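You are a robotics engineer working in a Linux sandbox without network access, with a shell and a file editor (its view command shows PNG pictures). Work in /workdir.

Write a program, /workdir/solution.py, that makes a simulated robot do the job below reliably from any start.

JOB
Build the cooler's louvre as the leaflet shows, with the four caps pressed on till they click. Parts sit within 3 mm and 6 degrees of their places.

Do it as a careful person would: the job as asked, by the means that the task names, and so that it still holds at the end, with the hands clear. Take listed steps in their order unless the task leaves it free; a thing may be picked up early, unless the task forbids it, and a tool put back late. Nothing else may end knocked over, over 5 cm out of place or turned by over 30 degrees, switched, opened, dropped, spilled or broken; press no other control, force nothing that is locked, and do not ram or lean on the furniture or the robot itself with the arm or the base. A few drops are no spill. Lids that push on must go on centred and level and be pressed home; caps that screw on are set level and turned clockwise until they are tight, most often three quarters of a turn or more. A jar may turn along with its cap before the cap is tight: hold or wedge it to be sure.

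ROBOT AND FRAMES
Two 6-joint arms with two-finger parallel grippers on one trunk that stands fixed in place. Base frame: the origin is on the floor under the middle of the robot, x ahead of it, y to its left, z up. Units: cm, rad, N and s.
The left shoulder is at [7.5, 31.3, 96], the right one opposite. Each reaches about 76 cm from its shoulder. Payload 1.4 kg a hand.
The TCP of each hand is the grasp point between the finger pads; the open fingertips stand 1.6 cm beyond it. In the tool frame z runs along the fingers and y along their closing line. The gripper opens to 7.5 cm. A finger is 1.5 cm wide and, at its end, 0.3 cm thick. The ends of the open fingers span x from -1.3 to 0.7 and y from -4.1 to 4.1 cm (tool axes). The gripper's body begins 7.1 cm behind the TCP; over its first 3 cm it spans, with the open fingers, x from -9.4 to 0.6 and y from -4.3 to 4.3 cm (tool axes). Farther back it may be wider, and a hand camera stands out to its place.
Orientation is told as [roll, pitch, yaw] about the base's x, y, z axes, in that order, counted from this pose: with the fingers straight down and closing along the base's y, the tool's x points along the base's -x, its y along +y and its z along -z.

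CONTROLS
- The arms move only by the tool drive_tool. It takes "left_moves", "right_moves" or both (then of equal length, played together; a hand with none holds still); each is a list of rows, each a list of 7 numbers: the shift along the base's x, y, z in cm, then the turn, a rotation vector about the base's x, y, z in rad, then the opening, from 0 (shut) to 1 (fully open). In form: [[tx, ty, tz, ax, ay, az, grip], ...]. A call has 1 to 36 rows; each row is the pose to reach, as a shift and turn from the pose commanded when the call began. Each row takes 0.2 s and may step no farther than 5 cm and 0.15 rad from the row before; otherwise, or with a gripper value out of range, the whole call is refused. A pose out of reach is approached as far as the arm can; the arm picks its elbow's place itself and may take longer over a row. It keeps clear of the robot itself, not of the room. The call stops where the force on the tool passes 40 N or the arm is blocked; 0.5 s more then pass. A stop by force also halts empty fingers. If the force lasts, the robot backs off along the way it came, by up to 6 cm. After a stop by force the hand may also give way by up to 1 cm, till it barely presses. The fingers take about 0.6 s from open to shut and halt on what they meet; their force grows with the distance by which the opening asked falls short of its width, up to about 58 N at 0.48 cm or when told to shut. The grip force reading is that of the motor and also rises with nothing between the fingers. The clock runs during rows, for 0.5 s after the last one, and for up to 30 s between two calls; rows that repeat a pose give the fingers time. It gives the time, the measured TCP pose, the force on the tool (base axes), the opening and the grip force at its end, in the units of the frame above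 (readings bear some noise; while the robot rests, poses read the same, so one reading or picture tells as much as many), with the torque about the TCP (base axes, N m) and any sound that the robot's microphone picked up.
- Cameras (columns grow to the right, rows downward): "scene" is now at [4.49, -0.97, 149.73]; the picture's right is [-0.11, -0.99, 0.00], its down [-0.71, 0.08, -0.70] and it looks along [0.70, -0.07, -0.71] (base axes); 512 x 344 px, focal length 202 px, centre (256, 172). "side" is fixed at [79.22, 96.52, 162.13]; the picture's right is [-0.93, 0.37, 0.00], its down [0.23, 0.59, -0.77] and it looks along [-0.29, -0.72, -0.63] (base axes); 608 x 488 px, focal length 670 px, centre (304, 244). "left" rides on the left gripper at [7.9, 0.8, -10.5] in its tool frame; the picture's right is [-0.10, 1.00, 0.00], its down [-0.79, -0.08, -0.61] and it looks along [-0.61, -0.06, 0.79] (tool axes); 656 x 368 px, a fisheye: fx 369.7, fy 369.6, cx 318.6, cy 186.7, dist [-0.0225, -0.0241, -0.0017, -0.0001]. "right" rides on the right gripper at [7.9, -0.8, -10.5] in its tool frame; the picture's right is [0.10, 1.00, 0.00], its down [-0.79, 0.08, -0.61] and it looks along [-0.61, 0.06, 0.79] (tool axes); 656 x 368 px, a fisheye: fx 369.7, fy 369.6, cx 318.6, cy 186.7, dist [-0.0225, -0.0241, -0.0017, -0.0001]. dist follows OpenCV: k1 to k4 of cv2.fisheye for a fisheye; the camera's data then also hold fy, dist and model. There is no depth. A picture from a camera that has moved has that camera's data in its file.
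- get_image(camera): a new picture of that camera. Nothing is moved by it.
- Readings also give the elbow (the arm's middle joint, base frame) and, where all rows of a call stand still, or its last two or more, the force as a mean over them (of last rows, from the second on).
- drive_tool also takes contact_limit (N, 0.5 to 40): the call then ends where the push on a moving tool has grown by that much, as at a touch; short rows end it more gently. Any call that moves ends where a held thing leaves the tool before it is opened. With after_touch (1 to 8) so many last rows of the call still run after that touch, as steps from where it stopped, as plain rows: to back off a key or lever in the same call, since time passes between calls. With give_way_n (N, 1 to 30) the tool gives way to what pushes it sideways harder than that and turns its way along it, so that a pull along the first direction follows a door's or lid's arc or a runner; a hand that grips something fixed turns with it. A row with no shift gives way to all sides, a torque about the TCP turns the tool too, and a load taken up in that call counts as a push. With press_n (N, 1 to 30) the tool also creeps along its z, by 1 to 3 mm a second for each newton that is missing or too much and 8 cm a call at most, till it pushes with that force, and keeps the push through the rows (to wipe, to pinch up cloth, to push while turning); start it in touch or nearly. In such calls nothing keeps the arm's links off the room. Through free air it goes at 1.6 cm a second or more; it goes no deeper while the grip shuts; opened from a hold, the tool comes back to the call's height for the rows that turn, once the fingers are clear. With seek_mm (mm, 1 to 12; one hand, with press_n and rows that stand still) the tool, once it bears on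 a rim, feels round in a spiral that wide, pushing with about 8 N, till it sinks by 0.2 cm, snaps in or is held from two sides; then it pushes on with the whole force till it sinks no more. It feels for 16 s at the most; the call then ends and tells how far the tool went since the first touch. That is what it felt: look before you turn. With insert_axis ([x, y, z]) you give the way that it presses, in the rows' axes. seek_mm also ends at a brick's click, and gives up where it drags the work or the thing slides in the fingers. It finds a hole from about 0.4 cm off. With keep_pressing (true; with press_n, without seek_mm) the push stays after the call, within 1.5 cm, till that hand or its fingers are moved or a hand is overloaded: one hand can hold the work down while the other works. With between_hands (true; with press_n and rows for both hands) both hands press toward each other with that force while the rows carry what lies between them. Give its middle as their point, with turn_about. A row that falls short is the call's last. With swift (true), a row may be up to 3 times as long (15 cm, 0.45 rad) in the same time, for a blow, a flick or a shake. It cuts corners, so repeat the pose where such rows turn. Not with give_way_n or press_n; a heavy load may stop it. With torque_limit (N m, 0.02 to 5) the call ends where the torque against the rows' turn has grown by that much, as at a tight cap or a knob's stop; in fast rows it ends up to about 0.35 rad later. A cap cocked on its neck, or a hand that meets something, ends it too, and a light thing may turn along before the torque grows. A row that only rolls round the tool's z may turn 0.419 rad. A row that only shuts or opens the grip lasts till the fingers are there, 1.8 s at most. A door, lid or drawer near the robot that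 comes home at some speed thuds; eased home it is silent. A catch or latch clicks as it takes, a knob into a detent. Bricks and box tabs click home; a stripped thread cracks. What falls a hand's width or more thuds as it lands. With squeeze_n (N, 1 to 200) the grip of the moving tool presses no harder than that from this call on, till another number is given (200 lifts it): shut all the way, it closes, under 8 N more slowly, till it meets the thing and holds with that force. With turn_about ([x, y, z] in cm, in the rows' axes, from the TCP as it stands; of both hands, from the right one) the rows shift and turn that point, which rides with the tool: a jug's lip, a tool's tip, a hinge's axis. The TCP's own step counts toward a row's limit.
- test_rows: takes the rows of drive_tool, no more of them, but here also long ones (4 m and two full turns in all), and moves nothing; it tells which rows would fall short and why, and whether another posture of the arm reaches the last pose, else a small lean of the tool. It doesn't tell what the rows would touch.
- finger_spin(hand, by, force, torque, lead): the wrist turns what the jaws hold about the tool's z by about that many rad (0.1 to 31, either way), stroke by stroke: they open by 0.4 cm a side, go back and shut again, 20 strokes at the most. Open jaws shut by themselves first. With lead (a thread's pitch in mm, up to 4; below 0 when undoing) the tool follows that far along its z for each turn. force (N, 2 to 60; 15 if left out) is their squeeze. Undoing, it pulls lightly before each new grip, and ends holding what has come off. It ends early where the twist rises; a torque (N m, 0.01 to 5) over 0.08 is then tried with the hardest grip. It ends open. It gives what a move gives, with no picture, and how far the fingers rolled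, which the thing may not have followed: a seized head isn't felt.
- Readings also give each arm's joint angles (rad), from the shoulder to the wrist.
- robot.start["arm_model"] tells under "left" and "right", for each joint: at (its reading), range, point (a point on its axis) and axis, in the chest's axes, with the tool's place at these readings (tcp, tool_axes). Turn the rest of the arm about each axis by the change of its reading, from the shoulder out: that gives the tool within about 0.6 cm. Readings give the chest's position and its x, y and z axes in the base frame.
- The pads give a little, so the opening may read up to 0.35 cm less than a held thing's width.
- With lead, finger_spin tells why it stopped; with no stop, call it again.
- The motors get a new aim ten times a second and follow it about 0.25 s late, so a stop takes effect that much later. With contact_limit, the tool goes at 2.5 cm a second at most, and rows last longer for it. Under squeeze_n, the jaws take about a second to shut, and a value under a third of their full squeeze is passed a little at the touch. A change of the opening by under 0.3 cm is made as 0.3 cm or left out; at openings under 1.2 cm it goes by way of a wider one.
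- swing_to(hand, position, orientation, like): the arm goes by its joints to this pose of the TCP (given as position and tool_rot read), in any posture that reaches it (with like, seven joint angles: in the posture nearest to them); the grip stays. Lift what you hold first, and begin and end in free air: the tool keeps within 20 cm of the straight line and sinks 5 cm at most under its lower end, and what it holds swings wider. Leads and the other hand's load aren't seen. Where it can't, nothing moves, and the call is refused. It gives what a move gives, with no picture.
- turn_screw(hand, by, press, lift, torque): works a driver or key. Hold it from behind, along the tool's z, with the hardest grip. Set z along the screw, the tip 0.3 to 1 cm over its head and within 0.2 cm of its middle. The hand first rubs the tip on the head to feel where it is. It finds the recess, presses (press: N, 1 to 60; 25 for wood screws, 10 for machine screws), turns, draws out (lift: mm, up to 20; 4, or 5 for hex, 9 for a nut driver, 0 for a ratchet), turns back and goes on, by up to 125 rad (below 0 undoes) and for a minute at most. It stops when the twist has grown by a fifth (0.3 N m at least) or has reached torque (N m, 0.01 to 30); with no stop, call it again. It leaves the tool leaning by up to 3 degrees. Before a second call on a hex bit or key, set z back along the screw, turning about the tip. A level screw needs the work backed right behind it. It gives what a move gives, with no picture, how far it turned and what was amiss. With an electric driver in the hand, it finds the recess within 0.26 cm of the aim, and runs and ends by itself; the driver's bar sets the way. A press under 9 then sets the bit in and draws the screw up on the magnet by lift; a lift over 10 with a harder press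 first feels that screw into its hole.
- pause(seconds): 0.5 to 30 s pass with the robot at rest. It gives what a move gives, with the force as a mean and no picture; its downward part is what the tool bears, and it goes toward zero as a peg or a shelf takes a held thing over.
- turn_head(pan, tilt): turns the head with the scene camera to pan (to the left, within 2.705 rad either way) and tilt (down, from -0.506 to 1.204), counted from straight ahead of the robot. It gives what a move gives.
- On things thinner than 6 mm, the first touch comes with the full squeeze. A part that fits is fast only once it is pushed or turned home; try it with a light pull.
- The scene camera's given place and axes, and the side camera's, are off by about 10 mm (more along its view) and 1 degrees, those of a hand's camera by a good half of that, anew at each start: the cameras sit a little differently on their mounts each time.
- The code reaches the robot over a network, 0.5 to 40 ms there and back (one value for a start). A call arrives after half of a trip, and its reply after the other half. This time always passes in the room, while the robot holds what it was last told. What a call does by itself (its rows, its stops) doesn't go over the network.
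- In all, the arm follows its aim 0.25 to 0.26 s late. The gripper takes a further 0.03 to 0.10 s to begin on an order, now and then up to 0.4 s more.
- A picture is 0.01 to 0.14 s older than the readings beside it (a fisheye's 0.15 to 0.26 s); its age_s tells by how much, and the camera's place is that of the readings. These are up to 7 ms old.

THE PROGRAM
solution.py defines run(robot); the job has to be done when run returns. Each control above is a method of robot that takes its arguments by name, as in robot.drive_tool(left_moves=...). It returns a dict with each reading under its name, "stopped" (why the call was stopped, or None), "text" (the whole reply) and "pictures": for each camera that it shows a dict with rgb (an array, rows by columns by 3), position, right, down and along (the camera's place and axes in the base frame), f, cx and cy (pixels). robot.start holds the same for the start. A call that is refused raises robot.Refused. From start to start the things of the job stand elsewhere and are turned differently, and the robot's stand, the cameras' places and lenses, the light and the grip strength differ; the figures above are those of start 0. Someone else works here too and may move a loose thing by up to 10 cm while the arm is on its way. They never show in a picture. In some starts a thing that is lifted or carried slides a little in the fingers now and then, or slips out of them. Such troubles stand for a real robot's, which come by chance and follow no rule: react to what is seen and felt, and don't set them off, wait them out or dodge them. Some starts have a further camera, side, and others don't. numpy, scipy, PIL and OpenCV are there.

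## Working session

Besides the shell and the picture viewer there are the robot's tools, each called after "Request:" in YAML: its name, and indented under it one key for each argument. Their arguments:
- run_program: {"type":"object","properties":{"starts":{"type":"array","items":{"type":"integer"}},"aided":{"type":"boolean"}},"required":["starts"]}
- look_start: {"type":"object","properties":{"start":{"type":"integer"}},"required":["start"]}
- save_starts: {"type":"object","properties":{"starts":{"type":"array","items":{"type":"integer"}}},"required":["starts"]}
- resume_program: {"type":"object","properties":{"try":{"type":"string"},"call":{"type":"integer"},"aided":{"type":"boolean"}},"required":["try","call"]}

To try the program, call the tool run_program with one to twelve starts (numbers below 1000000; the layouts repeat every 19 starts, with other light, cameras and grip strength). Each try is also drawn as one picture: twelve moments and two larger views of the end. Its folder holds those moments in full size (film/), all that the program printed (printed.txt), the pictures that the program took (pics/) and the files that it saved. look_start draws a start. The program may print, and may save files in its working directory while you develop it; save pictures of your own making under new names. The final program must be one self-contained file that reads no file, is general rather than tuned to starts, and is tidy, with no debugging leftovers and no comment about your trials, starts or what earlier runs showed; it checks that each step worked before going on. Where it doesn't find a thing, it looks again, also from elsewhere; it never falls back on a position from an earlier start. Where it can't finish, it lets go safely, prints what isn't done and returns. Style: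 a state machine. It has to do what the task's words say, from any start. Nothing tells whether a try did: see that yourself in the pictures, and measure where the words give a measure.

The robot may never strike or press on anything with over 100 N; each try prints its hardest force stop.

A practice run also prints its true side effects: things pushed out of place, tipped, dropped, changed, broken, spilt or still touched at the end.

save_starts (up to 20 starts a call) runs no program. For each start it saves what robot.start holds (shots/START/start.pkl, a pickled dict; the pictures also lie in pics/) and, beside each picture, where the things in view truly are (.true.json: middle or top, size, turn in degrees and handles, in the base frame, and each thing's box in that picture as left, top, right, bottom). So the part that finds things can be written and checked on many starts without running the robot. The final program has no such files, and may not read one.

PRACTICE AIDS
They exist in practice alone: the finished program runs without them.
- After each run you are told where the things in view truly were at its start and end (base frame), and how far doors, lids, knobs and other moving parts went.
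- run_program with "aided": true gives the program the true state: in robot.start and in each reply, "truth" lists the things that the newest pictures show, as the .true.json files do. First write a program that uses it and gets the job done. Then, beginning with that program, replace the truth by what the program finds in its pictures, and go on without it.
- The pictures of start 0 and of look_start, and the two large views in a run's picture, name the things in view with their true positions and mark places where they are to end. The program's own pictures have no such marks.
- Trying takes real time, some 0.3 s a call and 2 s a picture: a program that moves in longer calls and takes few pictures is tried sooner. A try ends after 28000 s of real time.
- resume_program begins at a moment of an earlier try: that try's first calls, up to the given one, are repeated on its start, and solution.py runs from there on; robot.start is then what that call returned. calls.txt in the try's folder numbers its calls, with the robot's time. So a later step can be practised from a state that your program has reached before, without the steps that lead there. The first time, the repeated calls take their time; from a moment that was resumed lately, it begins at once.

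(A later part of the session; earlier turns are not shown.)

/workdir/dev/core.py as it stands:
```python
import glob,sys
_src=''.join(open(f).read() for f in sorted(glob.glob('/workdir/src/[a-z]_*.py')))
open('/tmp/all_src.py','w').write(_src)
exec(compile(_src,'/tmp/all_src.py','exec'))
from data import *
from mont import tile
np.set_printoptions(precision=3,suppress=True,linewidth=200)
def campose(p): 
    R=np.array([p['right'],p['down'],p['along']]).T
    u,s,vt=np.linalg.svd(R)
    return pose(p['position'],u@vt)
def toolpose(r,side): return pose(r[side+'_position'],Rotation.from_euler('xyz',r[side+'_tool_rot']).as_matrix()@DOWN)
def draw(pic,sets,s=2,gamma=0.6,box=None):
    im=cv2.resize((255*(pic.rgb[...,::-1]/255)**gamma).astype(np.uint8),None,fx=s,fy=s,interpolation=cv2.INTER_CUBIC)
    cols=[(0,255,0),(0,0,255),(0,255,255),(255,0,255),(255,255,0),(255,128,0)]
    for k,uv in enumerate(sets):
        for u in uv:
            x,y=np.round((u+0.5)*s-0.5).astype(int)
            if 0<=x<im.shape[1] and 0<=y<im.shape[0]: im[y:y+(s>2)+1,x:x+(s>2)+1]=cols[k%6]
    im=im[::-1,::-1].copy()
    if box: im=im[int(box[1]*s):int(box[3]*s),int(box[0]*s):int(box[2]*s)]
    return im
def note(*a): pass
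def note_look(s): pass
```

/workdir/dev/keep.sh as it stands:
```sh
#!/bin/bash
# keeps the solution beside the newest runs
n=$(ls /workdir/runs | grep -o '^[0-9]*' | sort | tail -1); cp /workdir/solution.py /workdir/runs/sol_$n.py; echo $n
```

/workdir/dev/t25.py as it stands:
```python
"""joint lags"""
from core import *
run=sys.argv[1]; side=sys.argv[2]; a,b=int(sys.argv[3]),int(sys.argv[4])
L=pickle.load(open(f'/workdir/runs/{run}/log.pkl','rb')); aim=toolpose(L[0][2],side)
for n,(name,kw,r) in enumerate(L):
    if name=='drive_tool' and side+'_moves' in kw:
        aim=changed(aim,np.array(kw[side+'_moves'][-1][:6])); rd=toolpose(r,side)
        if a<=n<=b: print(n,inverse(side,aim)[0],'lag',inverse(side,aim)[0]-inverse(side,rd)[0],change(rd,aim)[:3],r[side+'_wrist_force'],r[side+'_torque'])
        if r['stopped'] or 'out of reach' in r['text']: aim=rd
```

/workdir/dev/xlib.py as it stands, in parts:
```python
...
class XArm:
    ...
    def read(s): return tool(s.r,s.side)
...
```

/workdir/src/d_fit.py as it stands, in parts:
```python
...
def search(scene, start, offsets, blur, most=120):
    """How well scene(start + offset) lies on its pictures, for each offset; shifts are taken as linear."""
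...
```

Request:
run_program:
  starts: [58,61,63,64,67,68,74]

```text
start 58: the program ran to its end; ended at 461 s after 171 calls; force stops 0; side effects: none; picture: runs/018_start58/film.png
truly, at the start (base frame, cm): vane middle [45.8, 55.8, 76.9], turned -88.0 degrees; vane middle [45.9, 53.0, 76.9], turned -88.0 degrees; vane middle [46.0, 50.2, 76.9], turned -88.0 degrees; vane middle [46.1, 47.4, 76.9], turned -88.0 degrees; vane middle [46.2, 44.6, 76.9], turned -88.0 degrees; vane middle [46.3, 41.8, 76.9], turned -88.0 degrees; vane middle [46.4, 39.0, 76.9], turned -88.0 degrees; vane middle [46.5, 36.2, 76.9], turned -88.0 degrees; link bar middle [44.0, -16.2, 76.7], turned -107.0 degrees; keeper strip middle [56.6, -23.9, 76.3], turned -76.0 degrees; keeper strip middle [61.9, -22.6, 76.3], turned -76.0 degrees; press cap middle [37.3, -19.5, 75.4], turned -93.0 degrees; press cap middle [74.3, -11.1, 75.4], turned -155.0 degrees; press cap middle [69.4, -29.4, 75.4], turned -170.0 degrees; vane stand middle [46.2, 46.0, 75.4], turned -88.0 degrees; strip rest middle [59.2, -23.2, 75.2], turned -76.0 degrees
truly, at the end (base frame, cm): vane middle [45.8, 55.8, 76.9], turned -88.0 degrees; vane middle [45.9, 53.0, 76.9], turned -88.0 degrees; vane middle [46.0, 50.2, 76.9], turned -88.0 degrees; vane middle [46.1, 47.4, 76.9], turned -88.0 degrees; vane middle [46.2, 44.6, 76.9], turned -88.0 degrees; vane middle [46.3, 41.8, 76.9], turned -88.0 degrees; vane middle [46.4, 39.0, 76.9], turned -88.0 degrees; vane middle [46.5, 36.2, 76.9], turned -88.0 degrees; link bar middle [44.0, -16.2, 76.7], turned -107.0 degrees; keeper strip middle [56.6, -23.9, 76.3], turned -76.0 degrees; keeper strip middle [61.9, -22.6, 76.3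], turned -76.0 degrees; press cap middle [37.3, -19.5, 75.4], turned -93.0 degrees; press cap middle [38.1, 2.2, 75.4], turned -103.0 degrees; press cap middle [69.4, -29.4, 75.4], turned -170.0 degrees; press cap middle [64.8, 1.6, 75.4], turned 90.0 degrees; vane stand middle [46.2, 46.0, 75.4], turned -88.0 degrees
Trying again: the cap is not where it was.
Trying again: the cap is not where it was.
Trying again: the cap is not where it was.
Trying again: the cap is not where it was.
Trying again: the cap is not where it was.
Trying again: the cap is not where it was.
Not done: 8 x vane, 1 x link bar, 2 x keeper strip, 4 x cap

start 61: the program ran to its end; ended at 382 s after 127 calls; force stops 0; side effects: none; picture: runs/018_start61/film.png
truly, at the start (base frame, cm): vane middle [54.0, 42.9, 76.4], turned -96.0 degrees; vane middle [53.7, 40.1, 76.4], turned -96.0 degrees; vane middle [53.4, 37.3, 76.4], turned -96.0 degrees; vane middle [53.1, 34.5, 76.4], turned -96.0 degrees; vane middle [52.8, 31.8, 76.4], turned -96.0 degrees; vane middle [52.5, 29.0, 76.4], turned -96.0 degrees; vane middle [52.2, 26.2, 76.4], turned -96.0 degrees; vane middle [51.9, 23.4, 76.4], turned -96.0 degrees; link bar middle [38.7, -22.0, 76.2], turned 67.0 degrees; keeper strip middle [47.8, -30.6, 75.8], turned -86.0 degrees; keeper strip middle [53.2, -30.1, 75.8], turned -86.0 degrees; press cap middle [66.8, 0.2, 74.9], turned 141.0 degrees; press cap middle [54.7, -13.1, 74.9], turned 155.0 degrees; press cap middle [37.7, -8.9, 74.9], turned 115.0 degrees; press cap middle [62.6, -30.5, 74.9], turned 71.0 degrees; strip rest middle [50.5, -30.4, 74.7], turned -86.0 degrees
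truly, at the end (base frame, cm): vane middle [54.0, 42.9, 76.4], turned -96.0 degrees; vane middle [53.7, 40.1, 76.4], turned -96.0 degrees; vane middle [53.4, 37.3, 76.4], turned -96.0 degrees; vane middle [53.1, 34.5, 76.4], turned -96.0 degrees; vane middle [52.8, 31.8, 76.4], turned -96.0 degrees; vane middle [52.5, 29.0, 76.4], turned -96.0 degrees; vane middle [52.2, 26.2, 76.4], turned -96.0 degrees; vane middle [51.9, 23.4, 76.4], turned -96.0 degrees; link bar middle [38.7, -22.0, 76.2], turned 67.0 degrees; keeper strip middle [47.8, -30.6, 75.8], turned -86.0 degrees; keeper strip middle [53.2, -30.1, 75.8], turned -86.0 degrees; press cap middle [66.8, 0.2, 74.9], turned 141.0 degrees; press cap middle [54.7, -13.1, 74.9], turned 155.0 degrees; press cap middle [37.7, -8.9, 74.9], turned 115.0 degrees; press cap middle [62.6, -30.5, 74.9], turned 71.0 degrees; strip rest middle [50.5, -30.4, 74.7], turned -86.0 degrees
Trying again: the cap is not where it was.
Trying again: the cap is not where it was.
Trying again: the cap is not where it was.
Trying again: the cap is not where it was.
Trying again: the cap is not where it was.
Trying again: the cap is not where it was.
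Not done: 8 x vane, 1 x link bar, 2 x keeper strip, 4 x cap

start 63: the program ran to its end; ended at 421 s after 160 calls; force stops 0; side effects: none; picture: runs/018_start63/film.png
truly, at the start (base frame, cm): vane middle [54.4, 38.4, 76.0], turned -89.0 degrees; vane middle [54.5, 35.6, 76.0], turned -89.0 degrees; vane middle [54.5, 32.8, 76.0], turned -89.0 degrees; vane middle [54.6, 30.0, 76.0], turned -89.0 degrees; vane middle [54.6, 27.2, 76.0], turned -89.0 degrees; vane middle [54.7, 24.4, 76.0], turned -89.0 degrees; vane middle [54.7, 21.6, 76.0], turned -89.0 degrees; vane middle [54.8, 18.8, 76.0], turned -89.0 degrees; link bar middle [43.3, -45.7, 75.8], turned -96.0 degrees; keeper strip middle [56.5, -38.1, 75.4], turned -74.0 degrees; keeper strip middle [61.7, -36.6, 75.4], turned -74.0 degrees; press cap middle [78.2, -32.8, 74.5], turned -69.0 degrees; press cap middle [45.0, -24.0, 74.5], turned 11.0 degrees; press cap middle [68.2, -52.6, 74.5], turned 122.0 degrees; strip rest middle [59.1, -37.4, 74.3], turned -74.0 degrees; vane stand middle [54.6, 28.6, 74.5], turned -89.0 degrees
truly, at the end (base frame, cm): vane middle [54.4, 38.4, 76.0], turned -89.0 degrees; vane middle [54.5, 35.6, 76.0], turned -89.0 degrees; vane middle [54.5, 32.8, 76.0], turned -89.0 degrees; vane middle [54.6, 30.0, 76.0], turned -89.0 degrees; vane middle [54.6, 27.2, 76.0], turned -89.0 degrees; vane middle [54.7, 24.4, 76.0], turned -89.0 degrees; vane middle [54.7, 21.6, 76.0], turned -89.0 degrees; vane middle [54.8, 18.8, 76.0], turned -89.0 degrees; link bar middle [43.3, -45.7, 75.8], turned -96.0 degrees; keeper strip middle [56.4, -38.1, 75.4], turned -75.0 degrees; keeper strip middle [60.8, -38.3, 75.4], turned -84.0 degrees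; press cap middle [40.2, -12.6, 74.5], turned 129.0 degrees; press cap middle [40.0, 7.3, 74.5], turned -64.0 degrees; press cap middle [45.0, -24.0, 74.5], turned 11.0 degrees; press cap middle [68.2, -52.6, 74.5], turned 122.0 degrees; vane stand middle [54.6, 28.6, 74.5], turned -89.0 degrees
Trying again: the fingers missed the cap.
Trying again: the fingers missed the cap.
Trying again: the fingers missed the cap.
Trying again: the fingers can't get at the cap.
Not done: 8 x vane, 1 x link bar, 2 x keeper strip, 4 x cap

start 64: the program ran to its end; ended at 78 s after 32 calls; force stops 0; side effects: none; picture: runs/018_start64/film.png
truly, at the start (base frame, cm): vane middle [56.8, 39.5, 77.3], turned -98.0 degrees; vane middle [56.4, 36.7, 77.3], turned -98.0 degrees; vane middle [56.0, 34.0, 77.3], turned -98.0 degrees; vane middle [55.6, 31.2, 77.3], turned -98.0 degrees; vane middle [55.2, 28.4, 77.3], turned -98.0 degrees; vane middle [54.8, 25.6, 77.3], turned -98.0 degrees; vane middle [54.4, 22.9, 77.3], turned -98.0 degrees; vane middle [54.0, 20.1, 77.3], turned -98.0 degrees; link bar middle [41.2, -32.6, 77.1], turned -97.0 degrees; keeper strip middle [49.8, -36.6, 76.7], turned -71.0 degrees; keeper strip middle [54.9, -34.8, 76.7], turned -71.0 degrees; press cap middle [68.9, -35.5, 75.8], turned -121.0 degrees; press cap middle [61.3, -51.8, 75.8], turned 52.0 degrees; press cap middle [78.4, -43.4, 75.8], turned -166.0 degrees; strip rest middle [52.3, -35.7, 75.6], turned -71.0 degrees; vane stand middle [55.4, 29.8, 75.7], turned -98.0 degrees
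truly, at the end (base frame, cm): vane middle [56.8, 39.5, 77.3], turned -98.0 degrees; vane middle [56.4, 36.7, 77.3], turned -98.0 degrees; vane middle [56.0, 34.0, 77.3], turned -98.0 degrees; vane middle [55.6, 31.2, 77.3], turned -98.0 degrees; vane middle [55.2, 28.4, 77.3], turned -98.0 degrees; vane middle [54.8, 25.6, 77.3], turned -98.0 degrees; vane middle [54.4, 22.9, 77.3], turned -98.0 degrees; vane middle [54.0, 20.1, 77.3], turned -98.0 degrees; link bar middle [41.2, -32.6, 77.1], turned -97.0 degrees; keeper strip middle [49.8, -36.6, 76.7], turned -71.0 degrees; keeper strip middle [54.9, -34.8, 76.7], turned -71.0 degrees; press cap middle [68.9, -35.5, 75.8], turned -121.0 degrees; strip rest middle [52.3, -35.7, 75.6], turned -71.0 degrees; vane stand middle [55.4, 29.8, 75.7], turned -98.0 degrees
Trying again: the right hand can't reach its place.
Not done: everything

start 67: the program ran to its end; ended at 334 s after 127 calls; force stops 0; side effects: none; picture: runs/018_start67/film.png
truly, at the start (base frame, cm): vane middle [48.6, 33.1, 76.7], turned -66.0 degrees; vane middle [49.7, 30.5, 76.7], turned -66.0 degrees; vane middle [50.8, 28.0, 76.7], turned -66.0 degrees; vane middle [52.0, 25.4, 76.7], turned -66.0 degrees; vane middle [53.1, 22.8, 76.7], turned -66.0 degrees; vane middle [54.2, 20.3, 76.7], turned -66.0 degrees; vane middle [55.3, 17.7, 76.7], turned -66.0 degrees; vane middle [56.5, 15.1, 76.7], turned -66.0 degrees; link bar middle [44.5, -33.0, 76.5], turned -82.0 degrees; keeper strip middle [62.9, -40.1, 76.1], turned -99.0 degrees; keeper strip middle [68.2, -40.9, 76.1], turned -99.0 degrees; press cap middle [74.2, -4.2, 75.2], turned 94.0 degrees; press cap middle [39.4, -28.1, 75.2], turned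 94.0 degrees; press cap middle [56.3, -36.6, 75.2], turned 146.0 degrees; press cap middle [45.2, -51.0, 75.2], turned -179.0 degrees; vane stand middle [52.5, 24.1, 75.1], turned -66.0 degrees
truly, at the end (base frame, cm): vane middle [48.6, 33.1, 76.7], turned -66.0 degrees; vane middle [49.7, 30.5, 76.7], turned -66.0 degrees; vane middle [50.8, 28.0, 76.7], turned -66.0 degrees; vane middle [52.0, 25.4, 76.7], turned -66.0 degrees; vane middle [53.1, 22.8, 76.7], turned -66.0 degrees; vane middle [54.2, 20.3, 76.7], turned -66.0 degrees; vane middle [55.3, 17.7, 76.7], turned -66.0 degrees; vane middle [56.5, 15.1, 76.7], turned -66.0 degrees; link bar middle [44.5, -33.0, 76.5], turned -82.0 degrees; keeper strip middle [62.9, -40.1, 76.1], turned -99.0 degrees; keeper strip middle [68.2, -40.9, 76.1], turned -99.0 degrees; press cap middle [74.2, -4.2, 75.2], turned 94.0 degrees; press cap middle [39.4, -28.1, 75.2], turned 94.0 degrees; press cap middle [56.3, -36.6, 75.2], turned 146.0 degrees; press cap middle [45.2, -51.0, 75.2], turned -179.0 degrees; vane stand middle [52.5, 24.1, 75.1], turned -66.0 degrees
Trying again: the cap is not where it was.
Trying again: the cap is not where it was.
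Trying again: the cap is not where it was.
Trying again: the cap is not where it was.
Trying again: the cap is not where it was.
Trying again: the cap is not where it was.
Not done: 8 x vane, 1 x link bar, 2 x keeper strip, 4 x cap

start 68: the program ran to its end; ended at 212 s after 86 calls; force stops 0; side effects: none; picture: runs/018_start68/film.png
truly, at the start (base frame, cm): vane middle [50.5, 43.1, 76.0], turned -84.0 degrees; vane middle [50.8, 40.3, 76.0], turned -84.0 degrees; vane middle [51.1, 37.6, 76.0], turned -84.0 degrees; vane middle [51.4, 34.8, 76.0], turned -84.0 degrees; vane middle [51.7, 32.0, 76.0], turned -84.0 degrees; vane middle [52.0, 29.2, 76.0], turned -84.0 degrees; vane middle [52.3, 26.4, 76.0], turned -84.0 degrees; vane middle [52.6, 23.6, 76.0], turned -84.0 degrees; link bar middle [46.2, -25.8, 75.8], turned 99.0 degrees; keeper strip middle [56.2, -34.1, 75.4], turned -85.0 degrees; keeper strip middle [61.6, -33.6, 75.4], turned -85.0 degrees; press cap middle [42.7, 3.4, 74.5], turned 2.0 degrees; press cap middle [69.8, -31.1, 74.5], turned -112.0 degrees; press cap middle [72.4, -5.1, 74.5], turned -78.0 degrees; strip rest middle [58.9, -33.9, 74.3], turned -85.0 degrees; vane stand middle [51.5, 33.4, 74.4], turned -84.0 degrees
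truly, at the end (base frame, cm): vane middle [50.5, 43.1, 76.0], turned -84.0 degrees; vane middle [50.8, 40.3, 76.0], turned -84.0 degrees; vane middle [51.1, 37.6, 76.0], turned -84.0 degrees; vane middle [51.4, 34.8, 76.0], turned -84.0 degrees; vane middle [51.7, 32.0, 76.0], turned -84.0 degrees; vane middle [52.0, 29.2, 76.0], turned -84.0 degrees; vane middle [52.3, 26.4, 76.0], turned -84.0 degrees; vane middle [52.6, 23.6, 76.0], turned -84.0 degrees; link bar middle [46.2, -25.8, 75.8], turned 99.0 degrees; keeper strip middle [56.2, -34.1, 75.4], turned -85.0 degrees; keeper strip middle [61.6, -33.6, 75.4], turned -85.0 degrees; press cap middle [42.7, 3.4, 74.5], turned 2.0 degrees; press cap middle [62.5, -15.7, 74.5], turned -48.0 degrees; press cap middle [69.8, -31.1, 74.5], turned -112.0 degrees; press cap middle [72.4, -5.1, 74.5], turned -78.0 degrees; vane stand middle [51.5, 33.4, 74.4], turned -84.0 degrees
Trying again: the cap is not where it was.
Trying again: the cap is not where it was.
Trying again: the cap is not where it was.
Not done: 8 x vane, 1 x link bar, 2 x keeper strip, 4 x cap

start 74: the program ran to its end; ended at 335 s after 127 calls; force stops 0; side effects: none; picture: runs/018_start74/film.png
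truly, at the start (base frame, cm): vane middle [48.2, 37.8, 77.2], turned -93.0 degrees; vane middle [48.0, 35.0, 77.2], turned -93.0 degrees; vane middle [47.9, 32.2, 77.2], turned -93.0 degrees; vane middle [47.8, 29.4, 77.2], turned -93.0 degrees; vane middle [47.6, 26.6, 77.2], turned -93.0 degrees; vane middle [47.5, 23.8, 77.2], turned -93.0 degrees; vane middle [47.4, 21.0, 77.2], turned -93.0 degrees; vane middle [47.2, 18.2, 77.2], turned -93.0 degrees; link bar middle [46.5, -39.6, 77.0], turned 117.0 degrees; keeper strip middle [58.4, -32.0, 76.6], turned -106.0 degrees; keeper strip middle [63.6, -33.5, 76.6], turned -106.0 degrees; press cap middle [71.8, -5.1, 75.7], turned -152.0 degrees; press cap middle [75.3, -14.8, 75.7], turned 38.0 degrees; press cap middle [71.3, -15.1, 75.7], turned 118.0 degrees; press cap middle [47.6, -20.4, 75.7], turned 75.0 degrees; vane stand middle [47.7, 28.0, 75.7], turned -93.0 degrees
truly, at the end (base frame, cm): vane middle [48.2, 37.8, 77.2], turned -93.0 degrees; vane middle [48.0, 35.0, 77.2], turned -93.0 degrees; vane middle [47.9, 32.2, 77.2], turned -93.0 degrees; vane middle [47.8, 29.4, 77.2], turned -93.0 degrees; vane middle [47.6, 26.6, 77.2], turned -93.0 degrees; vane middle [47.5, 23.8, 77.2], turned -93.0 degrees; vane middle [47.4, 21.0, 77.2], turned -93.0 degrees; vane middle [47.2, 18.2, 77.2], turned -93.0 degrees; link bar middle [46.5, -39.6, 77.0], turned 117.0 degrees; keeper strip middle [58.4, -32.0, 76.6], turned -106.0 degrees; keeper strip middle [63.6, -33.5, 76.6], turned -106.0 degrees; press cap middle [71.8, -5.1, 75.7], turned -152.0 degrees; press cap middle [75.3, -14.8, 75.7], turned 38.0 degrees; press cap middle [71.3, -15.1, 75.7], turned 118.0 degrees; press cap middle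 [47.6, -20.4, 75.7], turned 75.0 degrees; vane stand middle [47.7, 28.0, 75.7], turned -93.0 degrees
Trying again: the cap is not where it was.
Trying again: the cap is not where it was.
Trying again: the cap is not where it was.
Trying again: the cap is not where it was.
Trying again: the cap is not where it was.
Trying again: the cap is not where it was.
Not done: 8 x vane, 1 x link bar, 2 x keeper strip, 4 x cap
```

```bash
cd /workdir && dev/keep.sh; mkdir -p keep; for s in 58 61 63 64 67 68 74; do echo == $s; grep -v "STATE\|home" runs/018_start$s/notes.txt | grep -B2 -m2 TROUBLE | cut -c1-150; done; python3 -c "
import cv2,numpy as np,glob,re
ims=[]
for s in (58,61,67,68,74):
    n=int(re.search(r'\[(\d+)\] TROUBLE',open(f'runs/018_start{s}/notes.txt').read())[1])
    ims.append(cv2.imread(f'runs/018_start{s}/look{n:04d}.jpg')[300:736,330:1000])
ims.append(ims[0]*0)
cv2.imwrite('/tmp/m.png',np.vstack([np.hstack(ims[k:k+2]) for k in (0,2,4)]))"
```

```text
018
== 58
[40] THINGS f[53.22 11.87] v[45.16 46.06] k[ 59.16 -23.28] k[ 64.69 -22.12] l[ 46.15 -16.28] c[ 72.38 -28.2 ] c[39.31  1.85] c[ 39.55 -19.87] c[66.04 
[42]   look l:F0.68/308 L0.00/0 t0.00/0 c0.00 x [0.35 0.11 0.05 0.   0.   0.  ]
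[42] TROUBLE the cap is not where it was
--
[79] THINGS f[53.22 11.87] v[45.16 46.06] k[ 59.16 -23.28] k[ 64.69 -22.12] l[ 46.15 -16.28] c[ 72.38 -28.2 ] c[39.31  1.85] c[ 39.55 -19.87] s[ 61.93
[81]   look l:F0.71/293 L0.00/0 t0.00/0 c0.00 x [ 0.29  0.35 -0.04  0.    0.    0.  ]
[81] TROUBLE the cap is not where it was
== 61
[18] THINGS f[52.24  1.86] v[53.47 31.24] k[ 49.32 -31.91] k[ 44.02 -31.96] l[ 35.61 -22.77] c[ 58.73 -32.95] c[35.45 -9.7 ] c[ 52.2  -14.98] c[65.   
[20]   look l:F0.66/362 L0.00/0 t0.95/6 c0.00 x [ 0.16 -0.   -0.16  0.08  0.06  0.01]
[20] TROUBLE the cap is not where it was
--
[39] THINGS f[52.24  1.86] v[53.47 31.24] k[ 49.32 -31.91] k[ 44.02 -31.96] l[ 35.61 -22.77] c[ 58.73 -32.95] c[35.45 -9.7 ] c[ 52.2  -14.98] s[ 46.67
[41]   look l:F0.73/342 L0.00/0 t0.00/0 c0.00 x [ 0.27  0.29 -0.22  0.    0.    0.  ]
[41] TROUBLE the cap is not where it was
== 63
[24] down [ 0.06 -0.07  0.07  0.   -0.   -0.  ] [-0.6  0.3  1.1]
[25] shut 0.00 11.30 [-0.28 -0.   -0.36  0.    0.02 -0.  ]
[27] TROUBLE the fingers missed the cap
--
[32] down [-0.1  -0.02 -0.11  0.    0.   -0.  ] [ 0.2 -0.8  0.4]
[33] shut 0.00 9.10 [-0.1   0.04 -0.13  0.01  0.   -0.  ]
[35] TROUBLE the fingers missed the cap
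== 64
[31] TROUBLE the right hand can't reach its place
== 67
[18] THINGS f[55.78 -7.19] v[50.29 24.05] k[ 60.28 -39.94] k[ 65.57 -40.86] l[ 42.04 -32.8 ] c[71.94 -4.14] c[ 53.85 -36.45] c[ 36.86 -27.74] c[ 42.64
[20]   look r:F0.52/153 L0.00/0 t0.00/0 c0.00 x [0.65 0.84 0.63 0.   0.   0.  ]
[20] TROUBLE the cap is not where it was
--
[39] THINGS f[55.78 -7.19] v[50.29 24.05] k[ 60.28 -39.94] k[ 65.57 -40.86] l[ 42.04 -32.8 ] c[ 53.85 -36.45] c[ 36.86 -27.74] c[ 42.64 -50.84] s[ 62.
[41]   look r:F0.59/175 L0.00/0 t0.00/0 c0.00 x [0.7  1.03 0.55 0.   0.   0.  ]
[41] TROUBLE the cap is not where it was
== 68
[20] take right cap [ 0.01  0.55 -2.55  0.01 -0.   -0.  ]
[22]   look r:F0.70/231 L0.00/0 t0.00/0 c0.00 x [-0.07  0.12  0.01  0.    0.    0.  ]
[22] TROUBLE the cap is not where it was
--
[43] take right cap [-0.03  0.56 -2.38  0.01 -0.    0.  ]
[46]   look r:F0.69/203 L0.00/0 t0.00/0 c0.00 x [0.05 0.02 0.09 0.   0.   0.  ]
[46] TROUBLE the cap is not where it was
== 74
[18] THINGS f[58.04 -0.02] v[47.81 28.65] k[ 65.25 -32.48] k[ 59.98 -31.17] l[ 48.19 -39.03] c[ 72.22 -14.06] c[ 48.82 -19.82] c[72.67 -3.95] c[ 76.38
[20]   look r:F0.67/337 L0.00/0 t0.00/0 c0.00 x [ 0.43 -0.04 -0.26  0.    0.    0.  ]
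[20] TROUBLE the cap is not where it was
--
[39] THINGS f[58.04 -0.02] v[47.81 28.65] k[ 65.25 -32.48] k[ 59.98 -31.17] l[ 48.19 -39.03] c[ 72.22 -14.06] c[ 48.82 -19.82] c[ 76.38 -13.57] s[ 62.
[41]   look r:F0.68/352 L0.00/0 t0.00/0 c0.00 x [ 0.3  -0.14 -0.25  0.    0.    0.  ]
[41] TROUBLE the cap is not where it was
```

View /tmp/m.png

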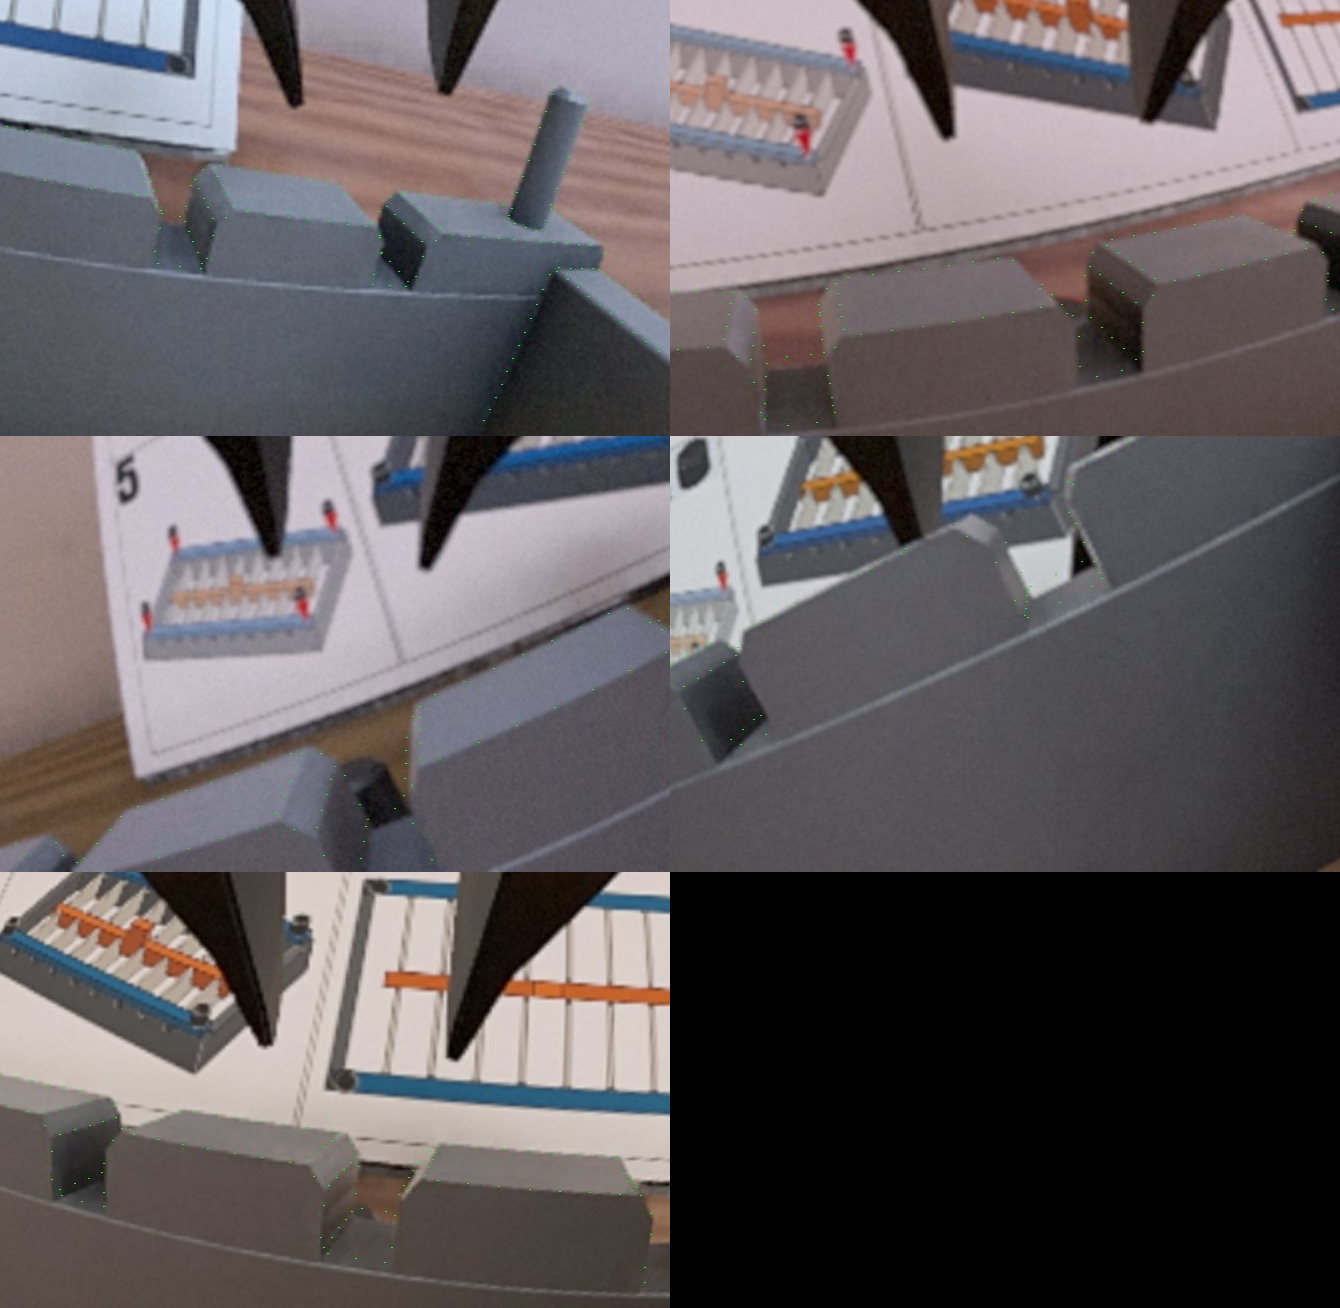

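```bash
cd /workdir && grep -v "STATE\|home\|THINGS" runs/018_start63/notes.txt | cut -c1-140 | grep -v "line\|lower" | head -90
```

```text
[18] found [8, 2, 1, 4]
[18] MOVE cap right 16.10 lean 30 tilt 44.48 [ 79.18 -32.69] [41. -8.] False
[20]   look r:F0.00/0 L0.00/0 t0.77/100 c1.00 x [ 0.02  0.05 -0.01  0.04 -0.08 -0.  ]
[20] take right cap [-0.12  0.03 -2.96 -0.    0.01 -0.  ]
[23]   look r:F0.00/0 L0.00/0 t0.76/101 c1.00 x [ 0.    0.01  0.01 -0.01 -0.02  0.  ]
[23] take right cap [-0.   -0.06  0.1   0.   -0.   -0.  ]
[24] down [ 0.06 -0.07  0.07  0.   -0.   -0.  ] [-0.6  0.3  1.1]
[25] shut 0.00 11.30 [-0.28 -0.   -0.36  0.    0.02 -0.  ]
[27] TROUBLE the fingers missed the cap
[27] MOVE cap right 16.55 lean 30 tilt 43.03 [ 79.14 -32.8 ] [41.  4.] False
[29]   look r:F0.00/0 L0.00/0 t0.75/76 c0.97 x [-0.49 -0.2   0.04 -0.59  0.63 -0.02]
[29] take right cap [-0.27  1.39 -2.72  0.01  0.01  0.  ]
[31]   look r:F0.00/0 L0.00/0 t0.78/104 c1.00 x [ 0.12 -0.12  0.11 -0.01  0.04  0.01]
[31] take right cap [ 0.08 -0.    0.31 -0.   -0.01 -0.  ]
[32] down [-0.1  -0.02 -0.11  0.    0.   -0.  ] [ 0.2 -0.8  0.4]
[33] shut 0.00 9.10 [-0.1   0.04 -0.13  0.01  0.   -0.  ]
[35] TROUBLE the fingers missed the cap
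[35] MOVE cap right 16.50 lean -30 tilt 44.48 [ 79.03 -31.9 ] [41. -8.] False
[37]   look r:F0.61/122 L0.00/0 t0.77/96 c1.00 x [ 0.7  -0.22 -0.29  0.01  1.07 -0.05]
[37] take right cap [-0.36  1.61 -2.28  0.03  0.01 -0.01]
[39]   look r:F0.00/0 L0.00/0 t0.73/104 c1.00 x [ 0.09  0.03 -0.01  0.11  0.02  0.  ]
[39] take right cap [ 0.13  0.13  0.11 -0.   -0.02  0.  ]
[40] down [ 0.04  0.11  0.03  0.   -0.   -0.  ] [-2.  -0.6  0.9]
[41] shut 0.00 3.40 [-0.24  0.02 -0.3   0.01  0.01 -0.  ]
[43] TROUBLE the fingers missed the cap
[43] MOVE cap right 11.48 lean 20 tilt 49.48 [ 78.43 -30.99] [41.  8.] False
[45]   look r:F0.00/0 L0.00/0 t0.75/99 c1.00 x [-0.13  0.38 -0.05 -0.06 -0.56 -0.02]
[45] take right cap [-0.22 -0.76 -1.61 -0.01 -0.    0.  ]
[48]   look r:F0.00/0 L0.00/0 t0.70/104 c1.00 x [-0.08  0.03 -0.06 -0.    0.02 -0.01]
[48] take right cap [-0.07  0.06 -0.2  -0.01  0.   -0.  ]
[49] down [-0.05 -0.09 -0.11  0.   -0.   -0.  ] [ 3.4 -0.2 -0.9]
[50] shut 1.48 27.00 [-0.34 -0.09 -0.24  0.    0.02 -0.  ]
[55]   look r:F0.56/494 L0.00/0 t0.57/43 l:F0.77/700 L0.00/0 t0.83/51 c0.95 x [ 0.69 -0.3  -0.68  0.16  0.13 -0.09  0.05 -0.1  -0.06]
[58]   look r:F0.58/216 L0.00/0 t0.65/44 l:F0.76/700 L0.00/0 t0.82/52 c0.93 x [ 0.12 -0.19 -0.07  0.    0.01  0.    0.06  0.01 -0.03]
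[62]   look r:F0.72/184 L0.00/0 t0.62/45 l:F0.75/700 L0.00/0 t0.94/46 c0.89 x [ 0.   -0.13  0.06 -0.05  0.    0.05 -0.06 -0.01  0.02]
[62] IN [-0.1  -0.15 -0.12 -0.03 -0.    0.02] [-0.9 -1.4  1.8]
[66]   look r:F0.62/348 L0.00/0 t0.77/98 l:F0.77/700 L0.00/0 t0.84/96 c1.00 x [-0.03  0.24 -0.1  -0.01  0.02  0.05 -0.01  0.03 -0.01]
[66] LEFT cap [-0.01  0.03 -0.01 -0.    0.01 -0.  ]
[66] MOVE cap right 7.67 lean 0 tilt 54.00 [ 77.51 -21.58] [42.5 16. ] False
[68]   look r:F0.00/0 L0.00/0 t0.77/97 c1.00 x [-0.53  0.12 -0.37 -0.03 -0.21 -0.05]
[68] take right cap [ 0.09 -0.13 -2.64 -0.01  0.01 -0.  ]
[77]   look r:F0.00/0 L0.00/0 t0.66/82 c1.00 x [ 0.01 -0.14 -0.07  0.11  0.24 -0.  ]
[77] take right cap [ 1.71  0.53  2.22  0.01 -0.09  0.  ]
[86]   look r:F0.00/0 L0.00/0 t0.66/83 c1.00 x [ 0.01 -0.   -0.01  0.02  0.    0.  ]
[86] take right cap [ 1.79  0.33  2.21  0.01 -0.09 -0.  ]
[95]   look r:F0.00/0 L0.00/0 t0.66/81 c1.00 x [ 0.09 -0.01  0.05  0.03  0.03  0.01]
[95] take right cap [ 1.74  0.14  2.24  0.01 -0.08 -0.  ]
[104]   look r:F0.00/0 L0.00/0 t0.59/75 c1.00 x [-0.07  0.05 -0.   -0.08 -0.09 -0.  ]
[104] take right cap [ 1.67  0.29  2.33  0.02 -0.08  0.  ]
[113]   look r:F0.00/0 L0.00/0 t0.66/84 c1.00 x [-0.06 -0.03 -0.11  0.08  0.05 -0.01]
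[113] take right cap [ 1.98  0.26  2.19  0.01 -0.1   0.  ]
[122]   look r:F0.00/0 L0.00/0 t0.64/83 c1.00 x [ 0.04 -0.03 -0.02  0.08  0.05  0.  ]
[122] take right cap [ 1.98  0.18  2.19  0.   -0.09 -0.  ]
[130] TROUBLE the fingers can't get at the cap
[130] MOVE cap right 8.19 lean -10 tilt 54.73 [ 77.72 -21.51] [ 41. -12.] False
[132]   look r:F0.00/0 L0.00/0 t0.73/97 c1.00 x [-0.05 -0.01  0.14 -0.25  0.02  0.  ]
[132] take right cap [-0.38 -0.03 -2.52 -0.01 -0.    0.  ]
[134]   look r:F0.00/0 L0.00/0 t0.75/99 c0.98 x [ 0.02  0.01  0.06 -0.06 -0.01  0.  ]
[134] take right cap [-0.05 -0.09  0.19  0.01 -0.01  0.  ]
[135] down [-0.4  -0.15 -0.88  0.    0.02  0.  ] [ 0.8 -0.7  1.5]
[139]   look r:F0.00/0 L0.00/0 t0.74/99 c0.99 x [-0.01  0.    0.04 -0.06 -0.    0.  ]
[139] take right cap [-0.07 -0.01  0.14  0.01 -0.01 -0.  ]
[140] down [-0.04 -0.    0.04  0.01 -0.01 -0.  ] [-2.3 -0.4  1. ]
[141] shut 1.48 28.00 [-0.17  0.06 -0.12  0.01  0.    0.  ]
[146]   look r:F0.77/693 L0.00/0 t0.55/46 l:F0.79/700 L0.00/0 t0.84/33 c0.94 x [ 0.05  0.1  -0.1   0.29  0.34  0.04  0.08  0.11  0.09]
[150]   look r:F0.68/346 L0.00/0 t0.68/44 l:F0.79/700 L0.00/0 t0.84/33 c0.90 x [ 0.03 -0.18  0.01  0.03  0.04  0.04  0.06  0.    0.01]
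[154]   look r:F0.80/312 L0.00/0 t0.58/56 l:F0.79/700 L0.00/0 t0.71/40 c0.94 x [ 0.03  0.06  0.03  0.    0.    0.01 -0.06  0.24  0.17]
[154] IN [-0.02  0.29  0.16  0.    0.   -0.  ] [ 0.3 -0.3  0.8]
[158]   look r:F0.73/700 L0.00/0 t0.77/100 l:F0.79/700 L0.00/0 t0.88/89 c0.99 x [-0.04  0.17  0.01  0.01  0.    0.01  0.01  0.04 -0.05]
[158] LEFT cap [ 0.01  0.04 -0.05 -0.01  0.    0.  ]
[158] MOVE vane left 6.34 lean 0 tilt 50.00 [55.61 33.24] [ 57.27 -12.98] True
[160] cpu 57.86
```

```bash
cd /workdir/dev && python3 t25.py 018_start63 right 66 80 | cut -c1-190; python3 t25.py 018_start63 right 129 142| cut -c1-190;  python3 -c "
import cv2,numpy as np
ims=[cv2.resize(cv2.imread(f'../runs/018_start63/look{n:04d}.jpg'),None,fx=.5,fy=.5,interpolation=cv2.INTER_AREA) for n in (23,48,68,77,132,139)]
cv2.imwrite('/tmp/m.png',np.vstack([np.hstack(ims[k:k+2]) for k in (0,2,4)]))"
```

```text
67 [ 0.129  1.43   0.209  0.525 -0.062 -0.063] lag [ 0.005 -0.001 -0.006  0.006 -0.009  0.004] [-0.005  0.214  0.21 ] [-2.9, -0.4, 0.2] [0.06, -0.01, -0.02]
69 [ 0.128  1.533  0.13   0.546 -0.066 -0.06 ] lag [-0.    -0.003  0.013 -0.002 -0.002  0.007] [-0.175 -0.097 -0.341] [2.0, 0.1, -0.7] [0.01, 0.02, 0.04]
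70 [ 0.123  1.529  0.13   0.537 -0.059 -0.056] lag [ 0.001  0.018 -0.023  0.014 -0.001  0.005] [-0.132  0.009 -0.52 ] [0.2, 1.0, -0.3] [0.0, 0.01, 0.01]
71 [ 0.123  1.541  0.13   0.546 -0.058 -0.057] lag [ 0.001 -0.002  0.015 -0.011 -0.003  0.004] [-0.073 -0.035 -0.33 ] [-1.7, -0.6, -0.2] [0.0, -0.01, 0.0]
72 [ 0.123  1.535  0.13   0.537 -0.059 -0.058] lag [ 0.    -0.004  0.019 -0.009 -0.001  0.003] [-0.146 -0.021 -0.401] [0.6, -0.1, -0.2] [0.0, 0.01, 0.02]
73 [ 0.123  1.532  0.13   0.534 -0.058 -0.059] lag [ 0.003  0.015 -0.04   0.017 -0.005  0.004] [0.2   0.126 0.367] [-3.5, -0.4, 1.5] [0.01, -0.05, -0.02]
74 [ 0.125  1.579  0.13   0.59  -0.061 -0.06 ] lag [ 0.003  0.024  0.031 -0.013 -0.003  0.002] [-0.954  0.017 -2.662] [-2.4, -0.4, 5.6] [0.04, 0.09, 0.0]
75 [ 0.125  1.579  0.13   0.59  -0.061 -0.06 ] lag [ 0.006  0.032  0.016 -0.01  -0.005  0.002] [-0.884  0.217 -2.632] [-1.5, -0.6, 4.0] [0.02, 0.1, -0.01]
76 [ 0.125  1.579  0.13   0.59  -0.061 -0.06 ] lag [ 0.002  0.021  0.041 -0.027 -0.004  0.005] [-0.854 -0.043 -2.672] [-2.5, -0.6, 4.2] [0.02, 0.11, 0.04]
78 [ 0.132  1.58   0.13   0.59  -0.066 -0.062] lag [ 0.003  0.015  0.054 -0.033 -0.003  0.002] [-0.89   0.027 -2.702] [-2.8, -0.8, 4.7] [0.04, 0.08, 0.04]
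79 [ 0.132  1.58   0.13   0.59  -0.066 -0.062] lag [ 0.003  0.013  0.056 -0.033 -0.005  0.001] [-0.89  -0.013 -2.662] [-2.6, -0.1, 3.1] [0.07, 0.07, 0.06]
80 [ 0.132  1.58   0.13   0.59  -0.066 -0.062] lag [ 0.003  0.017  0.051 -0.033 -0.005  0.003] [-0.85  -0.013 -2.702] [-3.1, 0.0, 4.4] [0.07, 0.15, 0.05]
129 [ 0.136  1.594  0.13   0.592 -0.078 -0.057] lag [ 0.002  0.05   0.011 -0.011 -0.003  0.001] [-1.145 -0.087 -3.612] [-5.3, -0.6, 6.9] [0.14, 0.04, 0.1]
130 [ 0.136  1.594  0.13   0.592 -0.078 -0.057] lag [ 0.004  0.047  0.017 -0.014 -0.008  0.005] [-1.165 -0.067 -3.602] [-3.7, -0.2, 6.5] [0.12, 0.06, 0.09]
131 [0.122 1.41  0.323 0.402 0.05  0.246] lag [ 0.004  0.005  0.011 -0.007 -0.006  0.006] [-0.195  0.167 -0.67 ] [0.5, 0.4, 1.2] [-0.02, -0.02, 0.01]
133 [0.123 1.43  0.383 0.325 0.048 0.249] lag [ 0.003  0.01  -0.008  0.009 -0.003  0.005] [-0.164  0.095 -0.507] [-0.9, -0.1, 1.6] [0.05, -0.01, 0.01]
135 [0.119 1.459 0.396 0.276 0.058 0.242] lag [-0.     0.012  0.016 -0.001  0.004  0.004] [-0.592 -0.029 -1.494] [0.8, -0.7, 1.5] [0.09, -0.05, 0.05]
136 [0.119 1.389 0.427 0.315 0.058 0.242] lag [ 0.001 -0.005 -0.008  0.005  0.003  0.001] [0.184 0.133 0.618] [4.1, -0.4, -1.6] [0.04, 0.02, -0.02]
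137 [0.119 1.412 0.419 0.299 0.058 0.242] lag [ 0.     0.007  0.003 -0.006 -0.002  0.006] [-0.08  -0.038 -0.463] [0.9, 0.1, 0.9] [0.03, 0.0, 0.0]
138 [0.118 1.411 0.423 0.294 0.059 0.243] lag [ 0.003  0.008 -0.004  0.003 -0.006  0.   ] [-0.114  0.07  -0.413] [-1.0, 0.4, 0.1] [0.03, -0.02, -0.02]
140 [0.117 1.441 0.438 0.24  0.059 0.239] lag [ 0.002 -0.001  0.018 -0.016 -0.006 -0.003] [-0.176  0.061 -0.45 ] [-2.3, -0.4, 1.0] [-0.01, 0.01, -0.02]
141 [0.117 1.441 0.438 0.24  0.059 0.239] lag [ 0.002  0.001  0.016 -0.006  0.002 -0.   ] [-0.306  0.121 -0.62 ] [1.8, -0.4, 1.8] [-0.08, 0.37, 0.05]
142 [0.118 1.352 0.453 0.31  0.053 0.242] lag [ 0.002 -0.019  0.015 -0.006 -0.003  0.002] [0.079 0.105 0.801] [3.8, 0.3, -1.8] [-0.02, -0.03, -0.02]
```

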